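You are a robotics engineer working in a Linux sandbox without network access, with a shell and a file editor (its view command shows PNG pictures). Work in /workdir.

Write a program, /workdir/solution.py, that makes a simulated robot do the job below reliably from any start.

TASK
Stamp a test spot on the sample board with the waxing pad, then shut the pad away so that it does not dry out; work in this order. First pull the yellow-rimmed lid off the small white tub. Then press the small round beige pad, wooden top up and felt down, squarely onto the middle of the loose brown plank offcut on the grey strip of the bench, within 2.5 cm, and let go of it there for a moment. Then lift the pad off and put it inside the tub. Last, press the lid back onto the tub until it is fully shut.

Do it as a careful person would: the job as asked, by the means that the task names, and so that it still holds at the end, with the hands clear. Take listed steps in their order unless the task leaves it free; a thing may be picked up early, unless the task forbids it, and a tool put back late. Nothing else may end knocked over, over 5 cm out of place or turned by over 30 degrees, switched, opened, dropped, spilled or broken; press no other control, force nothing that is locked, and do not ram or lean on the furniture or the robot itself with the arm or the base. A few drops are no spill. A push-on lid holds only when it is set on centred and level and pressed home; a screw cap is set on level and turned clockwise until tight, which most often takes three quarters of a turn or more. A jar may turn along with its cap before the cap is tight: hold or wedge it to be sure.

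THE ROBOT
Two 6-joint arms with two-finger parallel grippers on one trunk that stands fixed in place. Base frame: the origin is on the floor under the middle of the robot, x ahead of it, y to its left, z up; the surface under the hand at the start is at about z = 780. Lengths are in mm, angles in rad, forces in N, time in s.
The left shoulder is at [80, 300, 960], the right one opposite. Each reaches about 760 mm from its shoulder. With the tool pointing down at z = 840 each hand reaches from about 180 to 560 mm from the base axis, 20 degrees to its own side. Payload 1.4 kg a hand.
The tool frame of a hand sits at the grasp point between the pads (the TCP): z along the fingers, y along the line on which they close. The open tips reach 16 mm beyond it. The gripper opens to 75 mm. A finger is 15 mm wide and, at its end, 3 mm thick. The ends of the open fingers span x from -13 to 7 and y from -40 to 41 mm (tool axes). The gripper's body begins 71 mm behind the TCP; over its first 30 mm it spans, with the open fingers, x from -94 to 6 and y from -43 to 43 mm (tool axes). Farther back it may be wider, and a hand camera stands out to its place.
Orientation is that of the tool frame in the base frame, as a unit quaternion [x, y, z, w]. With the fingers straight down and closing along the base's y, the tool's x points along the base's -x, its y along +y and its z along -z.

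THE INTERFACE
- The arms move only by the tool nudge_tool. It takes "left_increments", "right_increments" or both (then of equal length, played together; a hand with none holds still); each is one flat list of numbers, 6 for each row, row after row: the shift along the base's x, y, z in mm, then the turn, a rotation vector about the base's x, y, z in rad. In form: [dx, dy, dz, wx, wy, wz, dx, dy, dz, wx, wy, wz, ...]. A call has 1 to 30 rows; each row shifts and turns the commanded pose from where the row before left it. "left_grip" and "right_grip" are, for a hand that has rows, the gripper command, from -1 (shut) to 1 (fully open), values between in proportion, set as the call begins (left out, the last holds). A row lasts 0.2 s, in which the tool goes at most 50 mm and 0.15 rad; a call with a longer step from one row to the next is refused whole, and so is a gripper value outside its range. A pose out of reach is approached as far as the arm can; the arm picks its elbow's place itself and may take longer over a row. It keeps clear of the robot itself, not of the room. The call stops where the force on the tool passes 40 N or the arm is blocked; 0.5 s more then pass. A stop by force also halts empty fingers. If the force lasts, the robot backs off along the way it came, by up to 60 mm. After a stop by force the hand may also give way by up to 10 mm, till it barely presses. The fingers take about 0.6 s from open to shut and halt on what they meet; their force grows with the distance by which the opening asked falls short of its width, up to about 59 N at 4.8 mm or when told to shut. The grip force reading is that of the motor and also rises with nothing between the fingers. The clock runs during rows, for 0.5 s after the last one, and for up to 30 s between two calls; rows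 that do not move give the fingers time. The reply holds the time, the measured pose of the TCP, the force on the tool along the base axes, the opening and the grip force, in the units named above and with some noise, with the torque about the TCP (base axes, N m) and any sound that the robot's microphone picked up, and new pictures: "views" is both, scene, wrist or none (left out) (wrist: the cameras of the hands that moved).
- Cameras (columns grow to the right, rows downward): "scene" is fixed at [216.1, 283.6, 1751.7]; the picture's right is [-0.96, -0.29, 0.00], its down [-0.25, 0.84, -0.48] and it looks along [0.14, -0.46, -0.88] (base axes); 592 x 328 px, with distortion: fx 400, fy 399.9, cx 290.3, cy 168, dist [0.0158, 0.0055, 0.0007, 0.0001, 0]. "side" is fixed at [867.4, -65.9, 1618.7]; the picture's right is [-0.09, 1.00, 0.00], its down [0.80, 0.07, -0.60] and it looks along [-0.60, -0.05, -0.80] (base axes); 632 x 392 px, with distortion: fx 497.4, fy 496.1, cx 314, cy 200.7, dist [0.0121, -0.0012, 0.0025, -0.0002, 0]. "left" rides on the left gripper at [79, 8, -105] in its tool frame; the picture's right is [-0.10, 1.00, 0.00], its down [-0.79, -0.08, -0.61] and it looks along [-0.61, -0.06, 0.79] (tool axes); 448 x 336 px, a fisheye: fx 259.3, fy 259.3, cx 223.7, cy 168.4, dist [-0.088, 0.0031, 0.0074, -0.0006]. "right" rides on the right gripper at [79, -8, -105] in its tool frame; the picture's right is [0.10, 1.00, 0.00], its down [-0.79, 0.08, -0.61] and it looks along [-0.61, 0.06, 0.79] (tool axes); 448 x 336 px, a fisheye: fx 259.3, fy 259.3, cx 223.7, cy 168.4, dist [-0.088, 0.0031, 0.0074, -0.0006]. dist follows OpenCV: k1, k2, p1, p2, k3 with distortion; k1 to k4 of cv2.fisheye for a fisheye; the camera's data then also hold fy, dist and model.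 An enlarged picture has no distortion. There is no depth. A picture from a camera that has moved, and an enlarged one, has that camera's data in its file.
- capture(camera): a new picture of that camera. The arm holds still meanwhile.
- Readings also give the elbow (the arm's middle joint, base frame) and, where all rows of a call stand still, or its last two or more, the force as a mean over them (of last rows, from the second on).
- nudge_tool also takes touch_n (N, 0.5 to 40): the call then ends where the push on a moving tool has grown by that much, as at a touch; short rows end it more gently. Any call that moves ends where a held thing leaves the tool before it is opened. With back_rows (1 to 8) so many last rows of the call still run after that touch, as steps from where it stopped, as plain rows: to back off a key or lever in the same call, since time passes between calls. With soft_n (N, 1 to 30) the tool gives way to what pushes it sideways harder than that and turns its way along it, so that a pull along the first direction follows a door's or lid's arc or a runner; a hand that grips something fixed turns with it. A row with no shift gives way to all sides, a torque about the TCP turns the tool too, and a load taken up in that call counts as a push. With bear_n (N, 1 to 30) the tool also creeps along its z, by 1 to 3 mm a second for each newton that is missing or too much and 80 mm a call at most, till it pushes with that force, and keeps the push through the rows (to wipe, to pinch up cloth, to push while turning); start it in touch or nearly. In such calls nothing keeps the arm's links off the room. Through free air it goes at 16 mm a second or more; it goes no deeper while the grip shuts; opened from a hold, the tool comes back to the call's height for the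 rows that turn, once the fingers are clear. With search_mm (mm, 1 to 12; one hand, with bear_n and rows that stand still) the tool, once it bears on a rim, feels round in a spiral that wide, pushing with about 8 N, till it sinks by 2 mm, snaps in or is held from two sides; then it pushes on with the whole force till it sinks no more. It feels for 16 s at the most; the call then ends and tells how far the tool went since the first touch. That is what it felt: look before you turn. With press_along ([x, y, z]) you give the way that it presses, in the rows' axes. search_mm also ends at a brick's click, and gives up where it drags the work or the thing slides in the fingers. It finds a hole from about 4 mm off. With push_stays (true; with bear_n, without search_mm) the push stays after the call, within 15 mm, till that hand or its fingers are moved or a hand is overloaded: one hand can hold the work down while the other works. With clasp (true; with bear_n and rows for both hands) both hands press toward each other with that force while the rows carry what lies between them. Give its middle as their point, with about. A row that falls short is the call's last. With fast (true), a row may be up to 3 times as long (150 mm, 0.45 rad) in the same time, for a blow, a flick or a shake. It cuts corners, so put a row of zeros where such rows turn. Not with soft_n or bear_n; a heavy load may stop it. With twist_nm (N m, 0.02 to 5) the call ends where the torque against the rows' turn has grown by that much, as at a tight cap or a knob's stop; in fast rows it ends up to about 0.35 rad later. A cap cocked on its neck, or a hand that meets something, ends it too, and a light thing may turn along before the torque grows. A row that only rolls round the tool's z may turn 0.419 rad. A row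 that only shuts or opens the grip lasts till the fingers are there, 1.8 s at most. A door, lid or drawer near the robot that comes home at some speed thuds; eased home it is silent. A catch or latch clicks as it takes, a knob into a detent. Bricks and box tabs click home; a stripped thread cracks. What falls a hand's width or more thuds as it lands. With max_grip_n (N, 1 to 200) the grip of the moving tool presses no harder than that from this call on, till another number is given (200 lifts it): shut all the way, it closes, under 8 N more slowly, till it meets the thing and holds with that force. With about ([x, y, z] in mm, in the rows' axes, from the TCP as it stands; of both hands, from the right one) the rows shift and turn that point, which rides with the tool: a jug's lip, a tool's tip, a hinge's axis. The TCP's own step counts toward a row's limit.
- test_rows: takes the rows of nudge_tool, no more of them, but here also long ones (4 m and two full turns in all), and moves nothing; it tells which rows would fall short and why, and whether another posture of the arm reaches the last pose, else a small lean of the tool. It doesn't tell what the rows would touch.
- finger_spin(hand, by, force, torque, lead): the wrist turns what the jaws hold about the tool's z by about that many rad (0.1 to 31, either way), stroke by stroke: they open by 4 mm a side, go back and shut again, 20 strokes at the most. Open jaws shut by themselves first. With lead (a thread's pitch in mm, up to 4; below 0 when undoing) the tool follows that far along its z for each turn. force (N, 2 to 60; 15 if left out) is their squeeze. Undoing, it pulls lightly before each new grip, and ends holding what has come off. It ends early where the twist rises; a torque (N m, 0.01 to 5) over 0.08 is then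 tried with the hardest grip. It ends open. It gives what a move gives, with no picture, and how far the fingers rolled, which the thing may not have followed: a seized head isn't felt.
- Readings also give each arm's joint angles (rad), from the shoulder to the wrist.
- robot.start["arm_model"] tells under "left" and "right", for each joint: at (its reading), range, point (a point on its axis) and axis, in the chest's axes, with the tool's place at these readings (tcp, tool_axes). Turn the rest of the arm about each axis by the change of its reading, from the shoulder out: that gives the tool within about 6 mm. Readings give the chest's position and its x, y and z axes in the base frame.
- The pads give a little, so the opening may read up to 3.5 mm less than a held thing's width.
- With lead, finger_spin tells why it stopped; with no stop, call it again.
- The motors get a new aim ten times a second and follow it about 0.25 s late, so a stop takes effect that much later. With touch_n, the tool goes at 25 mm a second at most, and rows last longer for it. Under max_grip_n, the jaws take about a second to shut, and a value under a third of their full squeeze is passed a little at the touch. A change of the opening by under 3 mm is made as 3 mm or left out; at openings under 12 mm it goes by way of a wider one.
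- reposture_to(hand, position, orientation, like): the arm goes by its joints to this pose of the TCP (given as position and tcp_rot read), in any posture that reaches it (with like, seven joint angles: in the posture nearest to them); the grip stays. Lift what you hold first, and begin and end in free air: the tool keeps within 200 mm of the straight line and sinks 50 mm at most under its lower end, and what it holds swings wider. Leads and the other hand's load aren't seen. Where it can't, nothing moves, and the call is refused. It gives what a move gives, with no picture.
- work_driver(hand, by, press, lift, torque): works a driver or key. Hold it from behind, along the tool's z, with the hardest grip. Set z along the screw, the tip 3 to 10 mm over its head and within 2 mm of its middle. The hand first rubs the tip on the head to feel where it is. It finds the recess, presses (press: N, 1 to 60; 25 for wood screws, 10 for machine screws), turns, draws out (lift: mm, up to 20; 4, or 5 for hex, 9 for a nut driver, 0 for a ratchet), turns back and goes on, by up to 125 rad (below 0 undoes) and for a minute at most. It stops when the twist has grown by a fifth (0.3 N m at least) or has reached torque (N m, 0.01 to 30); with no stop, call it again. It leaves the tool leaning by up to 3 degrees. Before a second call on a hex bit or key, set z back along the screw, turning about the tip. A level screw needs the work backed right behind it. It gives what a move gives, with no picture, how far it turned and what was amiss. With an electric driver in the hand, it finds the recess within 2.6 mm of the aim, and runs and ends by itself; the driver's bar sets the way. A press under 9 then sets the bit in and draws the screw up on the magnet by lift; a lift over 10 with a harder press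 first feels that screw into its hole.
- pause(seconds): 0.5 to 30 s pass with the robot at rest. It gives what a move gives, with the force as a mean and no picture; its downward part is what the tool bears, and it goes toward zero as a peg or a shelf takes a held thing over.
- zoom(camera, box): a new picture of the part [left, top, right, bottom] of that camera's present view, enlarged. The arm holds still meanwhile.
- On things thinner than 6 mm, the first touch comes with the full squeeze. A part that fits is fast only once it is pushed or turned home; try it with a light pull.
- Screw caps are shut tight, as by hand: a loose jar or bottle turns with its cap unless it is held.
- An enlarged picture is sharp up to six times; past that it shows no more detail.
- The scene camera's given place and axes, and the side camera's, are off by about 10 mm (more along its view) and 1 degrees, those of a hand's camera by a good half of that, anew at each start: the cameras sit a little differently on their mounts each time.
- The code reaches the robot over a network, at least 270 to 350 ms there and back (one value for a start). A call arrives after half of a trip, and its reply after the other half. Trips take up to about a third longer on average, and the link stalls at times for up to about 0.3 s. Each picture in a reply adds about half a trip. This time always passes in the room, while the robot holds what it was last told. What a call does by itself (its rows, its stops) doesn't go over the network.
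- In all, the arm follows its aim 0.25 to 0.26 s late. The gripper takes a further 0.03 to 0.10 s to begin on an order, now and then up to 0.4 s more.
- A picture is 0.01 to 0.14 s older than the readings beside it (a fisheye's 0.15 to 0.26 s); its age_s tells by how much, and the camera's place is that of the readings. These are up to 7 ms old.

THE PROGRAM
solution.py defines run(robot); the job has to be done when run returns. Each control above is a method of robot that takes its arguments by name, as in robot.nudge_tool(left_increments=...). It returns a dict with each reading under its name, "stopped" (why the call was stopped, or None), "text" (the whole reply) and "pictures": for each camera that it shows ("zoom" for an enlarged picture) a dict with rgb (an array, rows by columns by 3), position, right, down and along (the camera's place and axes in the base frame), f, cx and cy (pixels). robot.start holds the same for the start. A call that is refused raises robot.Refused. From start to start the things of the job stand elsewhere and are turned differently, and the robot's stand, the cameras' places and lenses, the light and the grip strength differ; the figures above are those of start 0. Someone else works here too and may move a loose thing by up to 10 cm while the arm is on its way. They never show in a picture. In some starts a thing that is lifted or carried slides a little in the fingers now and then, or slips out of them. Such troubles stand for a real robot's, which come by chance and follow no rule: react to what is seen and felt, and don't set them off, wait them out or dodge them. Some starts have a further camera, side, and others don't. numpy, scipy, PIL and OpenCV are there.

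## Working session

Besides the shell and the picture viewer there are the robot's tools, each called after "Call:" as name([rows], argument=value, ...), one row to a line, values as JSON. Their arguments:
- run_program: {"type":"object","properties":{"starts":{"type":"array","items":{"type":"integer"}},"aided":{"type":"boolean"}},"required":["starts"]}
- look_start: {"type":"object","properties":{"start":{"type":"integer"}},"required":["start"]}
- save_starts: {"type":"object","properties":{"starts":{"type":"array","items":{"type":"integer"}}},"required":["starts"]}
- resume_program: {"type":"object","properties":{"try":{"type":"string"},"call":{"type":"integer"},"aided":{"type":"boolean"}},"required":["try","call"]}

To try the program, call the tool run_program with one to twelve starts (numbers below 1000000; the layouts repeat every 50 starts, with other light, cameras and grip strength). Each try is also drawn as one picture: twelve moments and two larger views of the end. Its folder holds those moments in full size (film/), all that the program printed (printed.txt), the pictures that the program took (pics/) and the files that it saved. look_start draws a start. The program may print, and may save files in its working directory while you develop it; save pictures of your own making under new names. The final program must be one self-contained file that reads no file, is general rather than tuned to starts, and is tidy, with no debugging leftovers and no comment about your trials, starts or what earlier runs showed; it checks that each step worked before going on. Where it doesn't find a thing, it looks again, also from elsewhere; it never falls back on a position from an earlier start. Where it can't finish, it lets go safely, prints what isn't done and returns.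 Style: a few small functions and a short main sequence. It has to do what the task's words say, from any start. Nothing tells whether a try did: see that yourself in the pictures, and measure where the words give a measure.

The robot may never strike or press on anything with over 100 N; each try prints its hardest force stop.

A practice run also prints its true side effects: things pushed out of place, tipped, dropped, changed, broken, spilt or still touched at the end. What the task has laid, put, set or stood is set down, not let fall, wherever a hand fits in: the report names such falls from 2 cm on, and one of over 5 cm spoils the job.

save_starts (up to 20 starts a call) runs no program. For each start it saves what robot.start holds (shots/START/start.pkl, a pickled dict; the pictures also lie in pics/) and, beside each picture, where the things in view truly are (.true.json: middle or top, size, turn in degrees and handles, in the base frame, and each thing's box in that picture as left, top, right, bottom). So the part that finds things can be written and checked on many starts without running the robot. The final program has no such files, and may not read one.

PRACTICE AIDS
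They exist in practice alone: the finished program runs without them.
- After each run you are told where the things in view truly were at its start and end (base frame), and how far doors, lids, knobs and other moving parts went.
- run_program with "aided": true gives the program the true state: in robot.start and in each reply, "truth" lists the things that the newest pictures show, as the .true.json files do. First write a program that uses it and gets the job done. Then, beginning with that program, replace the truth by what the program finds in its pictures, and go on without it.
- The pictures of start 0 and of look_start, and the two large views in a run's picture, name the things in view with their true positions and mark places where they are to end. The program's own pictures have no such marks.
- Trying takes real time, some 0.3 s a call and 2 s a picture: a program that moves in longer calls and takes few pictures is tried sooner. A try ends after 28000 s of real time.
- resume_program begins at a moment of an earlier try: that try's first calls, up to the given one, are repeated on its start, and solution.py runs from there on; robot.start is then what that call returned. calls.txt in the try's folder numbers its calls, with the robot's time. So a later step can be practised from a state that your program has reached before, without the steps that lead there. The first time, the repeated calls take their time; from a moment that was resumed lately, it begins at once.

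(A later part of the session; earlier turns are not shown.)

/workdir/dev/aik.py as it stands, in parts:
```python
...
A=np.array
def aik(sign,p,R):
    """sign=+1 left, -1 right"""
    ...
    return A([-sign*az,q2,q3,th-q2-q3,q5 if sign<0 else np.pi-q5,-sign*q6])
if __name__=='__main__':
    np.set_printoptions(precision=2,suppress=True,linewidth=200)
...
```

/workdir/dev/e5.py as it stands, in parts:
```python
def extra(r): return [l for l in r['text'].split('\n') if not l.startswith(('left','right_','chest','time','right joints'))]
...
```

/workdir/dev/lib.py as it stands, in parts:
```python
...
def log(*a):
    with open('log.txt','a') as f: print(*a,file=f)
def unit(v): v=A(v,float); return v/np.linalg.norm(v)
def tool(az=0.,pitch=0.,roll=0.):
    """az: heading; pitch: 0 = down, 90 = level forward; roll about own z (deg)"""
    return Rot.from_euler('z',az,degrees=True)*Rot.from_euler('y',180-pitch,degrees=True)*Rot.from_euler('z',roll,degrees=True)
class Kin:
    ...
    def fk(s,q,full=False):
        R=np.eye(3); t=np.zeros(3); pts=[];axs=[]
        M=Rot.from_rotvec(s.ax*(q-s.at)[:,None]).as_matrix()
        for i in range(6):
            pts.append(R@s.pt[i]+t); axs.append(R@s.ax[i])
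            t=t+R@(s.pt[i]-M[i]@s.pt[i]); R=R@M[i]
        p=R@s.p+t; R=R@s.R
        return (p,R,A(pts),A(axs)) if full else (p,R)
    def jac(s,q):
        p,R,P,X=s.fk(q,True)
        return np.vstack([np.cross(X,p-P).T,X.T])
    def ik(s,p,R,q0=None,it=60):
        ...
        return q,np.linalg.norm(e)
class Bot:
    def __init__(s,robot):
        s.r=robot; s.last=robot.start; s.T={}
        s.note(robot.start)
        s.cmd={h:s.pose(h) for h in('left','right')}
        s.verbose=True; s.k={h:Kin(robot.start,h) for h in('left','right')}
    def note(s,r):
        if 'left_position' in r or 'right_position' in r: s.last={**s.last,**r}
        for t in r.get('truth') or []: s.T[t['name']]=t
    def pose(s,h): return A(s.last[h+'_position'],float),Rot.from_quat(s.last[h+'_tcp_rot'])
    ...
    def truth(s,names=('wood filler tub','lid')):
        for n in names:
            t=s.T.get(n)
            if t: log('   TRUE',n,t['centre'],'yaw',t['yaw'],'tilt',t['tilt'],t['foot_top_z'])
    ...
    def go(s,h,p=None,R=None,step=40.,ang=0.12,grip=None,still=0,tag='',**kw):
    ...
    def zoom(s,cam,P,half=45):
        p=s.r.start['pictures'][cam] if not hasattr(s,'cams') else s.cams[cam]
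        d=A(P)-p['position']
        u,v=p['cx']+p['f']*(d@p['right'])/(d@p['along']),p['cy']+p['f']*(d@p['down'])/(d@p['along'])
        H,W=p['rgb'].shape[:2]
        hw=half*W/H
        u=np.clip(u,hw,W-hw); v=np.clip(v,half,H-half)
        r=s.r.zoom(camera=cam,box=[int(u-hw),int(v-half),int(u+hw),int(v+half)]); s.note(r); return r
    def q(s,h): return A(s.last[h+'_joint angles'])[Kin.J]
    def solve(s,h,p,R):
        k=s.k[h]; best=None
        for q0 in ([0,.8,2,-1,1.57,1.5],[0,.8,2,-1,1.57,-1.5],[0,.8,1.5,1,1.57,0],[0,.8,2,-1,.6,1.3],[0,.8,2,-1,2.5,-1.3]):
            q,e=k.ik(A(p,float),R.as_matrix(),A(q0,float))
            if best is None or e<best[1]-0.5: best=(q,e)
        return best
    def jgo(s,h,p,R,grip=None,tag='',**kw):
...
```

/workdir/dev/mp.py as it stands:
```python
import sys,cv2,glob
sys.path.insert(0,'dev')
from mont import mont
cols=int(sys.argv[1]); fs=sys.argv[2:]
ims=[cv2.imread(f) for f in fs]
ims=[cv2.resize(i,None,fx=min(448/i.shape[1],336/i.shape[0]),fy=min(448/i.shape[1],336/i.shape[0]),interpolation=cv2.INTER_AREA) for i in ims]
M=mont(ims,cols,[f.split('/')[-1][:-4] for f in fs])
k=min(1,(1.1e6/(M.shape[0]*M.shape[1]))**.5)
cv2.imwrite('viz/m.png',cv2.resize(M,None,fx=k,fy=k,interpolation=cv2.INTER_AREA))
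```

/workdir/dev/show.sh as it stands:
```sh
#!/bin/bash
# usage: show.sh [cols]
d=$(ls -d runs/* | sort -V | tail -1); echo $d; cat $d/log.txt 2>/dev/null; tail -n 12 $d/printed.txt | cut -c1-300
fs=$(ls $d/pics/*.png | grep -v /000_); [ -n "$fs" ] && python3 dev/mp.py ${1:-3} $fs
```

```bash
cd /workdir; python3 - <<'E'
s=open('dev/lib.py').read()
a=open('dev/aik.py').read(); a=a[a.index('def aik'):a.index('if __name__')]
i=s.index('    def solve'); j=s.index('    def jgo')
s=s[:i]+'''    def solve(s,h,p,R):
        return s.k[h].ik(A(p,float),R.as_matrix(),aik(1 if h=='left' else -1,A(p,float),R.as_matrix()))
'''+s[j:]
s=s.replace('class Bot:',a+"def extra(r): return [l[:110] for l in r['text'].split('\\n') if not l.startswith(('left_','right_','chest','time','right joints','left joints'))]\nclass Bot:")
open('dev/lib.py','w').write(s)
E
cat > dev/e7.py <<'E'
def pull(b,h,Fs,extra_pitch=0.7):
    k=b.k[h]; c=A(b.T['lid']['centre']); p0,R0=b.pose(h)
    q0,_=k.ik(b.cmd[h][0],b.cmd[h][1].as_matrix(),b.q(h))
    J=k.jac(q0); J[:3]/=1000; K=A([80,80,80,10,10,10.])
    u=unit((c-p0)*[1,1,0]); side=np.cross([0,0,1],u)
    for F in Fs:
        f=A([0,0,F]); w=np.r_[f,np.cross((c-p0)/1000,f)]
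        q=q0+J.T@w/K
        p,R=k.fk(q); R=Rot.from_rotvec(-side*np.radians(extra_pitch*F))*Rot.from_matrix(R)
        b.verbose=False
        r=b.go(h,p,R,step=5,still=2,views='wrist' if F%4==0 else 'none'); 
        pm,Rm=b.pose(h); rv=np.degrees((Rm*R0.inv()).as_rotvec()); t=b.T['wood filler tub']
        log(F,'dp',pm-p0,'pitchdown,roll',A([rv@side,rv@u]),'F',r[h+'_wrist_force'],'open',r[h+'_opening'],'| tub',t['centre'],t['tilt'],extra(r))
        if 'pop' in r['text'] or r['stopped']: break
    b.truth()
def run(robot):
    b=Bot(robot); c=A(b.T['lid']['centre'])
    h='right'
    R=tool(58,87,90); u=R.apply([0,0,1]); u[2]=0; u=unit(u)
    b.go(h,b.cmd[h][0]+[0,0,80],grip=0)
    p=c-u*(59+12+30)
    b.jgo(h,p+[0,0,80],R)
    b.go(h,p+[0,0,4],still=2,views='wrist')
    b.go(h,c-u*(55+16-8)+[0,0,2],step=4,still=2,views='wrist'); b.truth()
    b.go(h,grip=-1,still=6,views='wrist',tag='shut'); b.truth()
    pull(b,h,[4,6,7,8,9,10,11,12,13,14,15,16])
    robot.capture(camera='right')
E
cat dev/lib.py dev/e7.py > solution.py
```

```text
(no output)
```

Call:
run_program(starts=[2], aided=true)

```text
start 2: the program ran to its end; ended at 36 s after 19 calls; force stops 0; side effects: filler tub is still touched; filler tub/cap is still touched; picture: runs/011_start2/film.png
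truly, at the start (base frame, mm): wood filler tub middle [573.0, -143.0, 825.0], turned -166.0 degrees; felt wax pad middle [429.0, 5.0, 796.0], turned 76.0 degrees; plank offcut middle [522.0, 198.0, 787.0], turned 109.0 degrees; floor wax tin middle [520.0, 480.0, 794.0], turned 90.0 degrees; lid middle [573.0, -143.0, 868.0], turned -166.0 degrees; moisture meter middle [545.0, -600.0, 791.0], turned 180.0 degrees; rubber mallet middle [790.0, 170.0, 827.0], turned 98.0 degrees; spray bottle middle [800.0, 470.0, 933.0], turned -100.0 degrees; tape measure middle [765.0, -50.0, 831.0], turned 120.0 degrees
truly, at the end (base frame, mm): wood filler tub middle [577.0, -136.0, 830.0], turned -164.0 degrees; felt wax pad middle [429.0, 5.0, 796.0], turned 76.0 degrees; plank offcut middle [522.0, 198.0, 787.0], turned 109.0 degrees; lid middle [577.0, -131.0, 873.0], turned -164.0 degrees; floor wax tin middle [520.0, 480.0, 794.0], turned 90.0 degrees; tape measure middle [765.0, -50.0, 831.0], turned 120.0 degrees; tapping block middle [870.0, -188.0, 813.0], turned 38.0 degrees; rubber mallet middle [790.0, 170.0, 827.0], turned 98.0 degrees; moisture meter middle [545.0, -600.0, 791.0], turned 180.0 degrees; spray bottle middle [800.0, 470.0, 933.0], turned -100.0 degrees; pull bar middle [990.0, -165.0, 810.0], turned 67.0 degrees
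```

```bash
cd /workdir; dev/show.sh 3
```

```text
runs/011_start2
 t=1.1 right p=[ 395.5 -298.3  960. ] cmd-p=[ 2.5 -0.7  5. ] rerr=[ 0.12 -1.03 -0.12] F=[1.2, -0.7, -2.5] M=[-0.01, -0.06, 0.04] open=38.0 gf=0.1 
jgo [-0.22  0.69  2.02 -0.97  0.34  1.42] 0.0
 t=10.0 right p=[ 521.2 -227.3  950.4] cmd-p=[-1.72 -1.35 -2.4 ] rerr=[0.4  0.41 0.01] F=[0.5, 1.0, 3.1] M=[-0.01, 0.03, -0.07] open=38.0 gf=0.0 
 t=11.7 right p=[ 518.6 -226.   874. ] cmd-p=[ 0.88 -2.65 -2.  ] rerr=[ 0.25 -0.14 -0.05] F=[-2.9, 0.6, 2.1] M=[-0.02, 0.03, -0.02] open=38.0 gf=0.0 
 t=15.1 right p=[ 536.5 -200.9  874.4] cmd-p=[ 3.12  4.47 -4.4 ] rerr=[ 0.17  0.47 -0.32] F=[-5.1, -1.8, 2.7] M=[-0.07, -0.05, -0.01] open=38.0 gf=0.1 
   TRUE wood filler tub [573.0, -143.0, 825.0] yaw -166.0 tilt 0 [780.0, 869.0]
   TRUE lid [573.0, -143.0, 868.0] yaw -166.0 tilt 0 [863.0, 873.0]
shut t=17.8 right p=[ 537.  -201.2  871.2] cmd-p=[ 2.62  4.77 -1.2 ] rerr=[-0.22 -0.59  0.04] F=[-3.3, -2.3, 2.2] M=[0.1, -0.01, -0.01] open=8.4 gf=54.7 
   TRUE wood filler tub [574.0, -142.0, 825.0] yaw -166.0 tilt 0 [780.0, 869.0]
   TRUE lid [574.0, -142.0, 868.0] yaw -165.0 tilt 0 [863.0, 873.0]
4 dp [0.3 0.5 1.1] pitchdown,roll [-2.34  0.08] F [-4.5, -0.9, 0.1] open 8.4 | tub [574.0, -141.0, 825.0] 0 []
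6 dp [0.8 1.3 2.2] pitchdown,roll [-4.2  -0.22] F [-3.9, -0.2, -2.8] open 8.4 | tub [575.0, -141.0, 825.0] 1 []
7 dp [2.  3.6 5.4] pitchdown,roll [-4.77 -0.73] F [-3.4, 0.7, -2.9] open 8.4 | tub [575.0, -139.0, 827.0] 3 []
8 dp [2.6 4.  6.3] pitchdown,roll [-5.18 -0.69] F [-3.0, -0.2, -3.6] open 8.4 | tub [576.0, -139.0, 827.0] 3 []
9 dp [2.6 4.  6.4] pitchdown,roll [-5.18 -0.69] F [-3.8, 0.3, -4.5] open 8.4 | tub [576.0, -139.0, 827.0] 3 ['right hand out of reach, approached as far as the arm can: row 1 (row 1: joint 4 at its end (1 is at the shoul']
10 dp [3.2 5.2 7.8] pitchdown,roll [-5.26 -1.25] F [-1.7, 0.0, -6.5] open 8.4 | tub [576.0, -138.0, 828.0] 4 []
11 dp [3.2 5.2 7.9] pitchdown,roll [-5.26 -1.25] F [-1.9, -0.1, -6.4] open 8.4 | tub [576.0, -138.0, 828.0] 4 ['right hand out of reach, approached as far as the arm can: row 1 (row 1: joint 4 at its end (1 is at the shoul']
12 dp [4.1 6.5 9.6] pitchdown,roll [-5.44 -1.86] F [-3.9, 0.1, -7.5] open 8.4 | tub [576.0, -137.0, 829.0] 5 []
13 dp [4.2 6.5 9.7] pitchdown,roll [-5.44 -1.86] F [-3.0, 0.1, -6.9] open 8.4 | tub [576.0, -137.0, 829.0] 5 ['right hand out of reach, approached as far as the arm can: row 1 (row 1: joint 4 at its end (1 is at the shoul']
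14 dp [ 5.   7.5 11. ] pitchdown,roll [-5.61 -2.14] F [-1.1, -0.1, -9.8] open 8.4 | tub [577.0, -136.0, 829.0] 6 []
15 dp [ 5.   7.5 11.1] pitchdown,roll [-5.61 -2.14] F [-1.3, 0.3, -9.9] open 8.4 | tub [577.0, -136.0, 829.0] 6 ['right hand out of reach, approached as far as the arm can: row 1 (row 1: joint 4 at its end (1 is at the shoul']
16 dp [ 5.3  8.8 12.5] pitchdown,roll [-5.7  -2.45] F [-1.7, -0.2, -10.5] open 8.4 | tub [577.0, -136.0, 830.0] 7 []
   TRUE wood filler tub [577.0, -136.0, 830.0] yaw -164.0 tilt 7 [777.0, 882.0]
   TRUE lid [577.0, -131.0, 873.0] yaw -164.0 tilt 7 [859.0, 887.0]
```

View /workdir/viz/m.png

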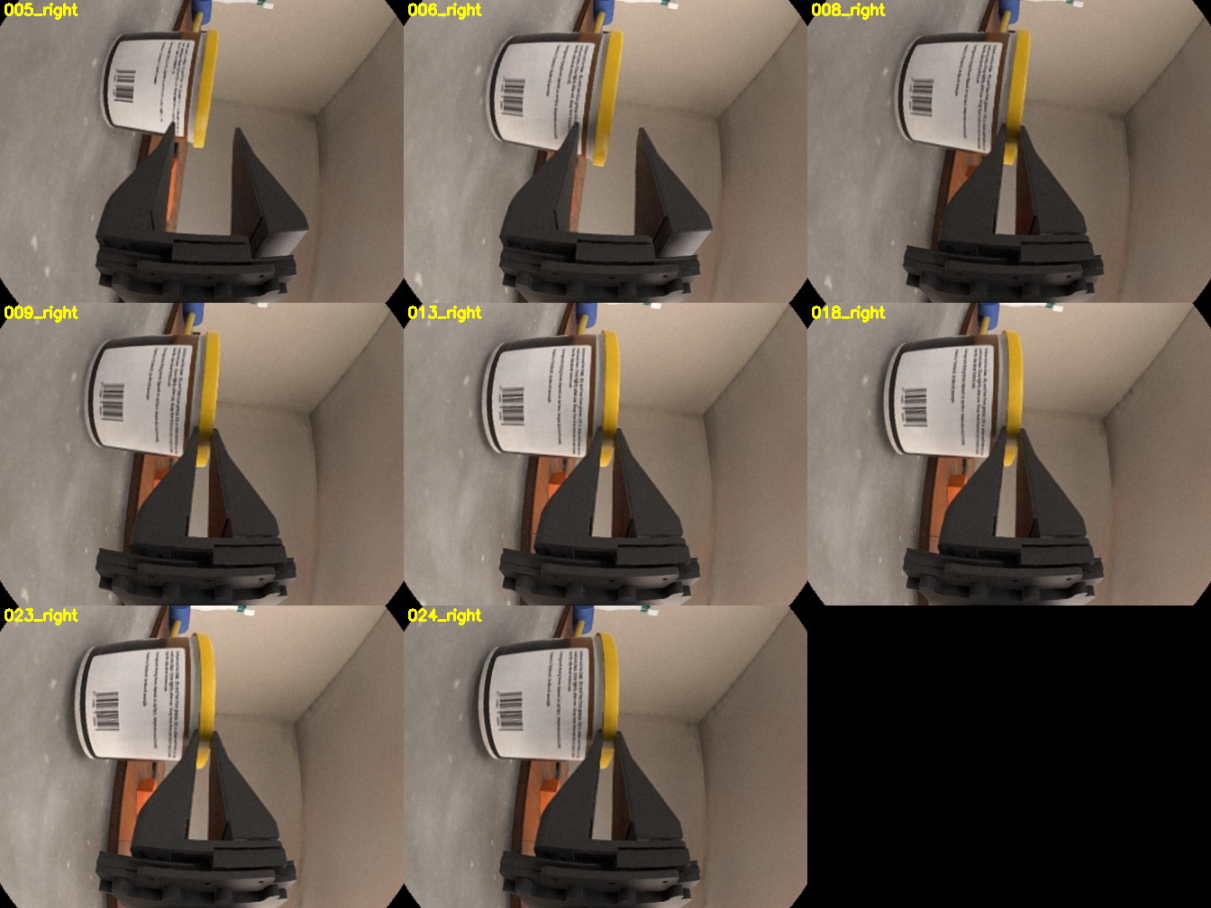

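```bash
cd /workdir; head -8 runs/011_start2/calls.txt; cat >> dev/lib.py <<'E'
    def qcmd(s,h): return s.k[h].ik(s.cmd[h][0],s.cmd[h][1].as_matrix(),aik(1 if h=='left' else -1,s.cmd[h][0],s.cmd[h][1].as_matrix()))[0]
    def goq(s,h,q,n=2,still=1,grip=None,**kw):
        k=s.k[h]; q0=s.qcmd(h); q=np.clip(q,k.lo+.02,k.hi-.02); rows=[]; cp,cR=s.cmd[h]
        for t in np.linspace(0,1,n+1)[1:]:
            pp,RR=k.fk(q0+(q-q0)*t); RR=Rot.from_matrix(RR)
            d=pp-cp; w=(RR*cR.inv()).as_rotvec(); m=int(max(np.linalg.norm(d)/48,np.linalg.norm(w)/.145))+1
            rows+=[np.r_[d,w]/m]*m; cp,cR=pp,RR
        a={h+'_increments':[float(x) for x in np.vstack([rows,np.zeros((still,6))]).ravel()],**kw}
        if grip is not None: a[h+'_grip']=grip
        r=s.r.nudge_tool(**a); s.note(r); s.cmd[h]=(cp,cR); return r
    def servo(s,h,p,R,gain=1.,**kw):
        J=s.k[h].jac(s.q(h)); pm,Rm=s.pose(h); W=A([1,1,1,150,150,150.])
        J=J*W[:,None]; e=np.r_[p-pm,(R*Rm.inv()).as_rotvec()]*W
        return s.goq(h,s.qcmd(h)+gain*np.linalg.solve(J.T@J+400*np.eye(6),J.T@e),**kw)
E
cat > dev/e8.py <<'E'
def run(robot):
    b=Bot(robot); c=A(b.T['lid']['centre']); h='right'
    p0,R0=b.pose(h)
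    b.cmd[h]=(p0+[2.62,4.77,-1.2],Rot.from_rotvec(np.radians([-.22,-.59,0]))*R0)
    u=unit((c-p0)*[1,1,0]); side=np.cross([0,0,1],u)
    for i in range(1,26):
        up=min(i*1.5,14); back=max(0,i-3)*1.5; pit=min(i,6)
        r=b.servo(h,p0+[0,0,up]-u*back,Rot.from_rotvec(-side*np.radians(pit))*R0,views='wrist' if i%6==0 else 'none')
        pm,Rm=b.pose(h); rv=np.degrees((Rm*R0.inv()).as_rotvec()); t=b.T['wood filler tub']; F=A(r[h+'_wrist_force'])
        log(i,'fw,up',A([(pm-p0)@u,(pm-p0)[2]]),'pitchdown,roll',A([rv@side,rv@u]),'Fu,Fz',A([F@u,F[2]]),'open',r[h+'_opening'],'| tub',t['centre'],t['tilt'],extra(r))
        if 'pop' in r['text'] or r['stopped']: break
    robot.capture(camera='right')
E
cat dev/lib.py dev/e8.py > solution.py
```

```text
1 1.1 s nudge_tool
2 8.1 s nudge_tool
3 10.0 s nudge_tool
4 11.7 s nudge_tool
5 15.1 s nudge_tool
6 17.8 s nudge_tool
7 20.1 s nudge_tool
8 21.9 s nudge_tool
```

Call:
resume_program(try="runs/011_start2", call=6, aided=true)

```text
start 2: the program ran to its end; ended at 48 s after 20 calls; force stops 0; side effects: filler tub/cap is still touched; picture: runs/012_start2/film.png
truly, at the start (base frame, mm): wood filler tub middle [573.0, -143.0, 825.0], turned -166.0 degrees; felt wax pad middle [429.0, 5.0, 796.0], turned 76.0 degrees; plank offcut middle [522.0, 198.0, 787.0], turned 109.0 degrees; floor wax tin middle [520.0, 480.0, 794.0], turned 90.0 degrees; lid middle [573.0, -143.0, 868.0], turned -166.0 degrees; moisture meter middle [545.0, -600.0, 791.0], turned 180.0 degrees; rubber mallet middle [790.0, 170.0, 827.0], turned 98.0 degrees; spray bottle middle [800.0, 470.0, 933.0], turned -100.0 degrees; tape measure middle [765.0, -50.0, 831.0], turned 120.0 degrees
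truly, at the end (base frame, mm): wood filler tub middle [561.0, -158.0, 825.0], turned -165.0 degrees; felt wax pad middle [429.0, 5.0, 796.0], turned 76.0 degrees; plank offcut middle [522.0, 198.0, 787.0], turned 109.0 degrees; lid middle [566.0, -163.0, 889.0], turned -166.0 degrees; floor wax tin middle [520.0, 480.0, 794.0], turned 90.0 degrees; tape measure middle [765.0, -50.0, 831.0], turned 120.0 degrees; tapping block middle [870.0, -188.0, 813.0], turned 38.0 degrees; rubber mallet middle [790.0, 170.0, 827.0], turned 98.0 degrees; moisture meter middle [545.0, -600.0, 791.0], turned 180.0 degrees; spray bottle middle [800.0, 470.0, 933.0], turned -100.0 degrees
```

```bash
cd /workdir; dev/show.sh 3
```

```text
runs/012_start2
1 fw,up [-0.11 -0.1 ] pitchdown,roll [-0.47  0.13] Fu,Fz [-3.26  1.8 ] open 8.4 | tub [574.0, -142.0, 825.0] 0 []
2 fw,up [-0.21  0.  ] pitchdown,roll [-1.22  0.44] Fu,Fz [-2.31  1.2 ] open 8.4 | tub [574.0, -142.0, 825.0] 0 []
3 fw,up [-0.13  0.  ] pitchdown,roll [-2.2   0.55] Fu,Fz [-3.16  0.3 ] open 8.4 | tub [574.0, -142.0, 825.0] 0 []
4 fw,up [-0.77  0.1 ] pitchdown,roll [-3.18  0.68] Fu,Fz [-1.16 -0.2 ] open 8.4 | tub [574.0, -141.0, 825.0] 0 []
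5 fw,up [-1.5  0.2] pitchdown,roll [-3.74  0.75] Fu,Fz [ 0.22 -3.1 ] open 8.4 | tub [574.0, -141.0, 825.0] 0 []
6 fw,up [-2.66  2.6 ] pitchdown,roll [-4.33  1.95] Fu,Fz [ 1.4 -5.6] open 8.4 | tub [572.0, -142.0, 826.0] 1 []
7 fw,up [-4.66  3.7 ] pitchdown,roll [-4.54  2.94] Fu,Fz [ 0.94 -4.7 ] open 8.4 | tub [570.0, -143.0, 827.0] 2 []
8 fw,up [-7.16  4.3 ] pitchdown,roll [-4.6   3.05] Fu,Fz [ 2.7 -5.7] open 8.4 | tub [568.0, -144.0, 827.0] 3 []
9 fw,up [-8.36  4.6 ] pitchdown,roll [-4.44  3.  ] Fu,Fz [ 3.15 -8.9 ] open 8.4 | tub [567.0, -145.0, 827.0] 3 []
10 fw,up [-10.23   5.4 ] pitchdown,roll [-4.56  3.46] Fu,Fz [ 3.3 -9.9] open 8.4 | tub [565.0, -146.0, 827.0] 3 []
11 fw,up [-12.52   6.9 ] pitchdown,roll [-4.36  3.57] Fu,Fz [ 2.02 -9.2 ] open 8.4 | tub [562.0, -148.0, 828.0] 4 []
12 fw,up [-13.34   7.5 ] pitchdown,roll [-4.4  4. ] Fu,Fz [ 1.88 -9.  ] open 8.4 | tub [562.0, -149.0, 828.0] 4 []
13 fw,up [-13.93   7.5 ] pitchdown,roll [-4.31  3.72] Fu,Fz [  1.89 -10.1 ] open 8.4 | tub [562.0, -150.0, 828.0] 4 []
14 fw,up [-16.27   8.  ] pitchdown,roll [-4.36  3.57] Fu,Fz [ 1.77 -8.9 ] open 8.4 | tub [561.0, -152.0, 828.0] 5 []
15 fw,up [-18.07   7.9 ] pitchdown,roll [-4.44  3.6 ] Fu,Fz [ 1.25 -9.6 ] open 8.4 | tub [561.0, -154.0, 828.0] 5 []
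16 fw,up [-18.36   8.  ] pitchdown,roll [-4.38  3.49] Fu,Fz [ 1.95 -9.7 ] open 8.4 | tub [561.0, -155.0, 828.0] 5 []
17 fw,up [-20.89   8.1 ] pitchdown,roll [-4.49  3.68] Fu,Fz [ 2.81 -8.8 ] open 8.4 | tub [561.0, -158.0, 828.0] 5 []
18 fw,up [-21.99   8.2 ] pitchdown,roll [-4.36  3.56] Fu,Fz [  2.39 -10.7 ] open 8.4 | tub [560.0, -159.0, 828.0] 5 []
19 fw,up [-24.1  33.6] pitchdown,roll [-6.64 -0.77] Fu,Fz [-0.15 -2.5 ] open 8.7 | tub [561.0, -158.0, 825.0] 0 ['heard: pop']
```

```bash
cd /workdir; tail -3 runs/012_start2/calls.txt; cat >> dev/lib.py <<'E'
    def resync(s,h):
        F=np.r_[s.last[h+'_wrist_force'],s.last[h+'_moment']]; q=s.q(h); J=s.k[h].jac(q); J[:3]/=1000
        p,R=s.k[h].fk(q-J.T@F/A([80,80,80,10,10,10.])); s.cmd[h]=(p,Rot.from_matrix(R))
    def lidlog(s,tag,h,r):
        t=s.T['wood filler tub']; l=s.T['lid']
        log(tag,'p',s.pose(h)[0],'F',r[h+'_wrist_force'],'open',r[h+'_opening'],'| tub',t['centre'],t['tilt'],'lid-tub',A(l['centre'])-t['centre']-[0,0,43],'tilt',l['tilt'],extra(r))
E
cat > dev/e9.py <<'E'
OFF=(0,4)
def run(robot):
    b=Bot(robot); h='right'; b.verbose=False
    b.resync(h); b.note(robot.capture(camera='scene'))
    p0,R0=b.pose(h); u=unit(R0.apply([0,0,1])*[1,1,0]); side=np.cross([0,0,1],u)
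    R=tool(58,88,90)
    def aim(z):
        goal=A(b.T['wood filler tub']['centre'])+[0,0,43+z]+u*OFF[0]+side*OFF[1]
        return b.pose(h)[0]+goal-b.T['lid']['centre']
    for z in (22,18,18,18,14,14):
        r=b.servo(h,aim(z),R,gain=.8); b.lidlog(z,h,r)
    for i in range(6):
        r=b.go(h,b.cmd[h][0]-[0,0,4],step=2,still=1); b.lidlog('down',h,r)
    r=b.go(h,grip=-.4,still=4,views='wrist'); b.lidlog('open',h,r)
    r=b.go(h,b.cmd[h][0]-u*30+[0,0,4],step=5,views='wrist'); b.lidlog('back',h,r)
    b.zoom('side',b.T['lid']['centre'],40)
    b.go(h,b.cmd[h][0]+[0,0,80],grip=-1)
    c=A(b.T['lid']['centre']); az=np.degrees(np.arctan2(c[1]+300,c[0]-60))
    b.jgo(h,c+[0,0,80],tool(az,30,0))
    R=b.cmd[h][1]; p=c+[0,0,5]-R.apply([7,0,16])
    b.go(h,p+[0,0,10]); 
    for i in range(2): b.servo(h,p+[0,0,10],R)
    for F in (3,6,10,15,20,25,30):
        r=b.go(h,bear_n=F,press_along=[0,0,-1],still=10); b.lidlog(F,h,r)
        if 'click' in r['text']: break
    b.zoom('side',b.T['lid']['centre'],40)
E
cat dev/lib.py dev/e9.py > solution.py
```

```text
24 45.1 s nudge_tool
25 46.8 s nudge_tool
26 47.2 s capture
```

Call:
resume_program(try="runs/012_start2", call=26, aided=true)

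```text
start 2: the program crashed; ended at 71 s after 15 calls; force stops 0; side effects: none; picture: runs/013_start2/film.png
truly, at the start (base frame, mm): wood filler tub middle [573.0, -143.0, 825.0], turned -166.0 degrees; felt wax pad middle [429.0, 5.0, 796.0], turned 76.0 degrees; plank offcut middle [522.0, 198.0, 787.0], turned 109.0 degrees; floor wax tin middle [520.0, 480.0, 794.0], turned 90.0 degrees; lid middle [573.0, -143.0, 868.0], turned -166.0 degrees; moisture meter middle [545.0, -600.0, 791.0], turned 180.0 degrees; rubber mallet middle [790.0, 170.0, 827.0], turned 98.0 degrees; spray bottle middle [800.0, 470.0, 933.0], turned -100.0 degrees; tape measure middle [765.0, -50.0, 831.0], turned 120.0 degrees
truly, at the end (base frame, mm): wood filler tub middle [560.0, -158.0, 825.0], turned -164.0 degrees; felt wax pad middle [429.0, 5.0, 796.0], turned 76.0 degrees; plank offcut middle [522.0, 198.0, 787.0], turned 109.0 degrees; lid middle [561.0, -156.0, 872.0], turned -165.0 degrees; floor wax tin middle [520.0, 480.0, 794.0], turned 90.0 degrees; tape measure middle [765.0, -50.0, 831.0], turned 120.0 degrees; rubber mallet middle [790.0, 170.0, 827.0], turned 98.0 degrees; moisture meter middle [545.0, -600.0, 791.0], turned 180.0 degrees; tapping block middle [870.0, -188.0, 813.0], turned 38.0 degrees; spray bottle middle [800.0, 470.0, 933.0], turned -100.0 degrees
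Traceback (most recent call last):
  File "solution.py", line 148, in run
    b.zoom('side',b.T['lid']['centre'],40)
    ~~~~~~^^^^^^^^^^^^^^^^^^^^^^^^^^^^^^^^
  File "solution.py", line 88, in zoom
    p=s.r.start['pictures'][cam] if not hasattr(s,'cams') else s.cams[cam]
      ~~~~~~~~~~~~~~~~~~~~~^^^^^
KeyError: 'side'
```

```bash
cd /workdir; dev/show.sh 2
```

```text
runs/013_start2
22 p [ 523.8 -224.9  916.3] F [3.0, -0.3, -2.7] open 0.0 | tub [560.0, -158.0, 825.0] 0 lid-tub [1. 2. 4.] tilt 3 []
18 p [ 519.3 -224.5  926.9] F [3.2, -0.7, -3.0] open 0.0 | tub [560.0, -158.0, 825.0] 0 lid-tub [1. 2. 4.] tilt 3 []
18 p [ 514.7 -224.5  936.7] F [3.1, -0.2, -0.2] open 0.0 | tub [560.0, -158.0, 825.0] 0 lid-tub [1. 2. 4.] tilt 3 []
18 p [ 511.9 -225.3  947.8] F [2.3, 0.7, -1.8] open 0.0 | tub [560.0, -158.0, 825.0] 0 lid-tub [1. 2. 4.] tilt 3 []
14 p [ 508.9 -224.6  955.8] F [4.9, -0.5, -3.5] open 0.0 | tub [560.0, -158.0, 825.0] 0 lid-tub [1. 2. 4.] tilt 3 []
14 p [ 504.5 -224.   962.9] F [3.4, -0.4, -2.8] open 0.0 | tub [560.0, -158.0, 825.0] 0 lid-tub [1. 2. 4.] tilt 3 []
down p [ 503.7 -224.1  961.9] F [1.4, -0.7, -0.7] open 0.0 | tub [560.0, -158.0, 825.0] 0 lid-tub [1. 2. 4.] tilt 3 []
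down p [ 503.9 -224.8  962. ] F [-0.3, 0.0, 1.5] open 0.0 | tub [560.0, -158.0, 825.0] 0 lid-tub [1. 2. 4.] tilt 3 []
down p [ 504.2 -224.8  959.2] F [-0.2, 0.9, 2.4] open 0.0 | tub [560.0, -158.0, 825.0] 0 lid-tub [1. 2. 4.] tilt 3 []
down p [ 504.1 -224.9  955.1] F [0.1, 0.6, 1.8] open 0.0 | tub [560.0, -158.0, 825.0] 0 lid-tub [1. 2. 4.] tilt 3 []
down p [ 503.8 -224.4  951.5] F [-0.7, 0.1, 2.3] open 0.0 | tub [560.0, -158.0, 825.0] 0 lid-tub [1. 2. 4.] tilt 3 []
down p [ 504.1 -224.5  947.8] F [-0.4, -0.9, 2.8] open 0.0 | tub [560.0, -158.0, 825.0] 0 lid-tub [1. 2. 4.] tilt 3 []
open p [ 504.  -224.4  948.1] F [-0.3, 0.5, 2.1] open 22.0 | tub [560.0, -158.0, 825.0] 0 lid-tub [1. 2. 4.] tilt 3 []
back p [ 488.  -248.9  943.3] F [2.3, 0.4, -1.8] open 22.0 | tub [560.0, -158.0, 825.0] 0 lid-tub [1. 2. 4.] tilt 3 []
Traceback (most recent call last):
  File "solution.py", line 148, in run
    b.zoom('side',b.T['lid']['centre'],40)
    ~~~~~~^^^^^^^^^^^^^^^^^^^^^^^^^^^^^^^^
  File "solution.py", line 88, in zoom
    p=s.r.start['pictures'][cam] if not hasattr(s,'cams') else s.cams[cam]
      ~~~~~~~~~~~~~~~~~~~~~^^^^^
KeyError: 'side'
```

View /workdir/viz/m.png

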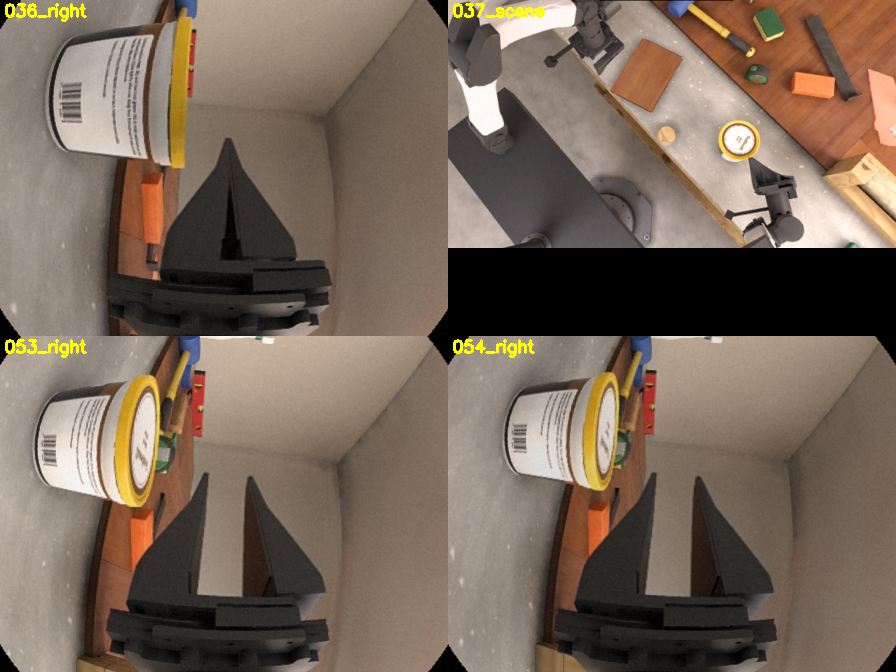

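```bash
cd /workdir; tail -2 runs/013_start2/calls.txt; cat >> dev/lib.py <<'E'
    def getcams(s):
        s.cams={}
        for k in('scene','side'):
            r=s.r.capture(camera=k); s.note(r); s.cams[k]=r['pictures'][k]
E
cat > dev/e10.py <<'E'
def run(robot):
    b=Bot(robot); h='right'; b.verbose=False
    b.resync(h); b.getcams()
    b.zoom('side',b.T['lid']['centre'],40)
    b.go(h,b.cmd[h][0]+[0,0,40],grip=-1)
    c=A(b.T['lid']['centre']); az=np.degrees(np.arctan2(c[1]+300,c[0]-60))
    b.jgo(h,c+[0,0,80],tool(az,30,0))
    R=b.cmd[h][1]; p=c+[0,0,5]-R.apply([7,0,16])
    b.go(h,p+[0,0,10]); 
    for i in range(2): b.servo(h,p+[0,0,10],R)
    robot.capture(camera=h)
    for F in (3,6,10,15,20,25,30):
        r=b.go(h,bear_n=F,press_along=[0,0,-1],still=10); b.lidlog(F,h,r)
        if 'click' in r['text']: break
    robot.capture(camera=h)
    b.zoom('side',b.T['lid']['centre'],40)
E
cat dev/lib.py dev/e10.py > solution.py
```

```text
40 68.6 s nudge_tool
41 71.1 s nudge_tool
```

Call:
resume_program(try="runs/013_start2", call=41, aided=true)

```text
start 2: the program ran to its end; ended at 108 s after 18 calls; force stops 1, the hardest at 40 N; side effects: filler tub/cap is still touched; picture: runs/014_start2/film.png
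truly, at the start (base frame, mm): wood filler tub middle [573.0, -143.0, 825.0], turned -166.0 degrees; felt wax pad middle [429.0, 5.0, 796.0], turned 76.0 degrees; plank offcut middle [522.0, 198.0, 787.0], turned 109.0 degrees; floor wax tin middle [520.0, 480.0, 794.0], turned 90.0 degrees; lid middle [573.0, -143.0, 868.0], turned -166.0 degrees; moisture meter middle [545.0, -600.0, 791.0], turned 180.0 degrees; rubber mallet middle [790.0, 170.0, 827.0], turned 98.0 degrees; spray bottle middle [800.0, 470.0, 933.0], turned -100.0 degrees; tape measure middle [765.0, -50.0, 831.0], turned 120.0 degrees
truly, at the end (base frame, mm): wood filler tub middle [561.0, -158.0, 825.0], turned -164.0 degrees; felt wax pad middle [429.0, 5.0, 796.0], turned 76.0 degrees; plank offcut middle [522.0, 198.0, 787.0], turned 109.0 degrees; lid middle [585.0, -153.0, 893.0], turned -155.0 degrees; tape measure middle [765.0, -50.0, 831.0], turned 120.0 degrees; floor wax tin middle [520.0, 480.0, 794.0], turned 90.0 degrees; tapping block middle [870.0, -188.0, 813.0], turned 38.0 degrees; sponge middle [925.0, 50.0, 814.0]; pull bar middle [990.0, -165.0, 810.0], turned 67.0 degrees; rubber mallet middle [790.0, 170.0, 827.0], turned 98.0 degrees; spray bottle middle [800.0, 470.0, 933.0], turned -100.0 degrees; underlay scrap middle [984.0, -384.0, 799.0], turned 90.0 degrees
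```

```bash
cd /workdir; dev/show.sh 3
```

```text
runs/014_start2
jgo [0.28 0.69 1.05 0.88 1.57 0.  ] 0.2
 t=81.1 right p=[ 566.6 -157.8  953.6] cmd-p=[-5.47  1.73 -1.49] rerr=[-1.03  2.31  0.86] F=[-10.8, -2.9, -2.9] M=[0.1, -0.1, -0.04] open=0.0 gf=42.2 
3 p [ 561.1 -158.   894.4] F [2.4, 1.2, 5.4] open 0.0 | tub [560.0, -158.0, 825.0] 0 lid-tub [1. 2. 4.] tilt 4 []
6 p [ 561.2 -157.6  893.8] F [1.5, 0.6, 8.9] open 0.0 | tub [560.0, -158.0, 825.0] 0 lid-tub [1. 2. 4.] tilt 4 []
10 p [ 561.2 -157.9  893.2] F [0.0, -0.4, 11.8] open 0.0 | tub [560.0, -158.0, 825.0] 0 lid-tub [1. 2. 3.] tilt 4 []
15 p [ 565.8 -157.2  891.8] F [-4.9, -0.6, 13.7] open 0.0 | tub [560.0, -158.0, 825.0] 0 lid-tub [1. 2. 3.] tilt 4 []
20 p [ 578.1 -152.5  890.1] F [-9.4, -2.8, 16.1] open 0.0 | tub [560.0, -158.0, 825.0] 0 lid-tub [2. 2. 3.] tilt 4 []
25 p [ 594.2 -148.9  892.6] F [2.3, 0.7, 1.9] open 0.0 | tub [561.0, -158.0, 825.0] 0 lid-tub [0. 0. 1.] tilt 0 ['stops so far: 1, the hardest at 40 N', 'stopped in row 5 (right hand): the force on the tool passed its limit at 40 N (the readings are from after the']
30 p [ 623.6 -139.7  873.7] F [4.5, 1.6, 7.0] open 0.0 | tub [561.0, -158.0, 825.0] 0 lid-tub [24.  5. 25.] tilt 41 ['stops so far: 1, the hardest at 40 N']
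```

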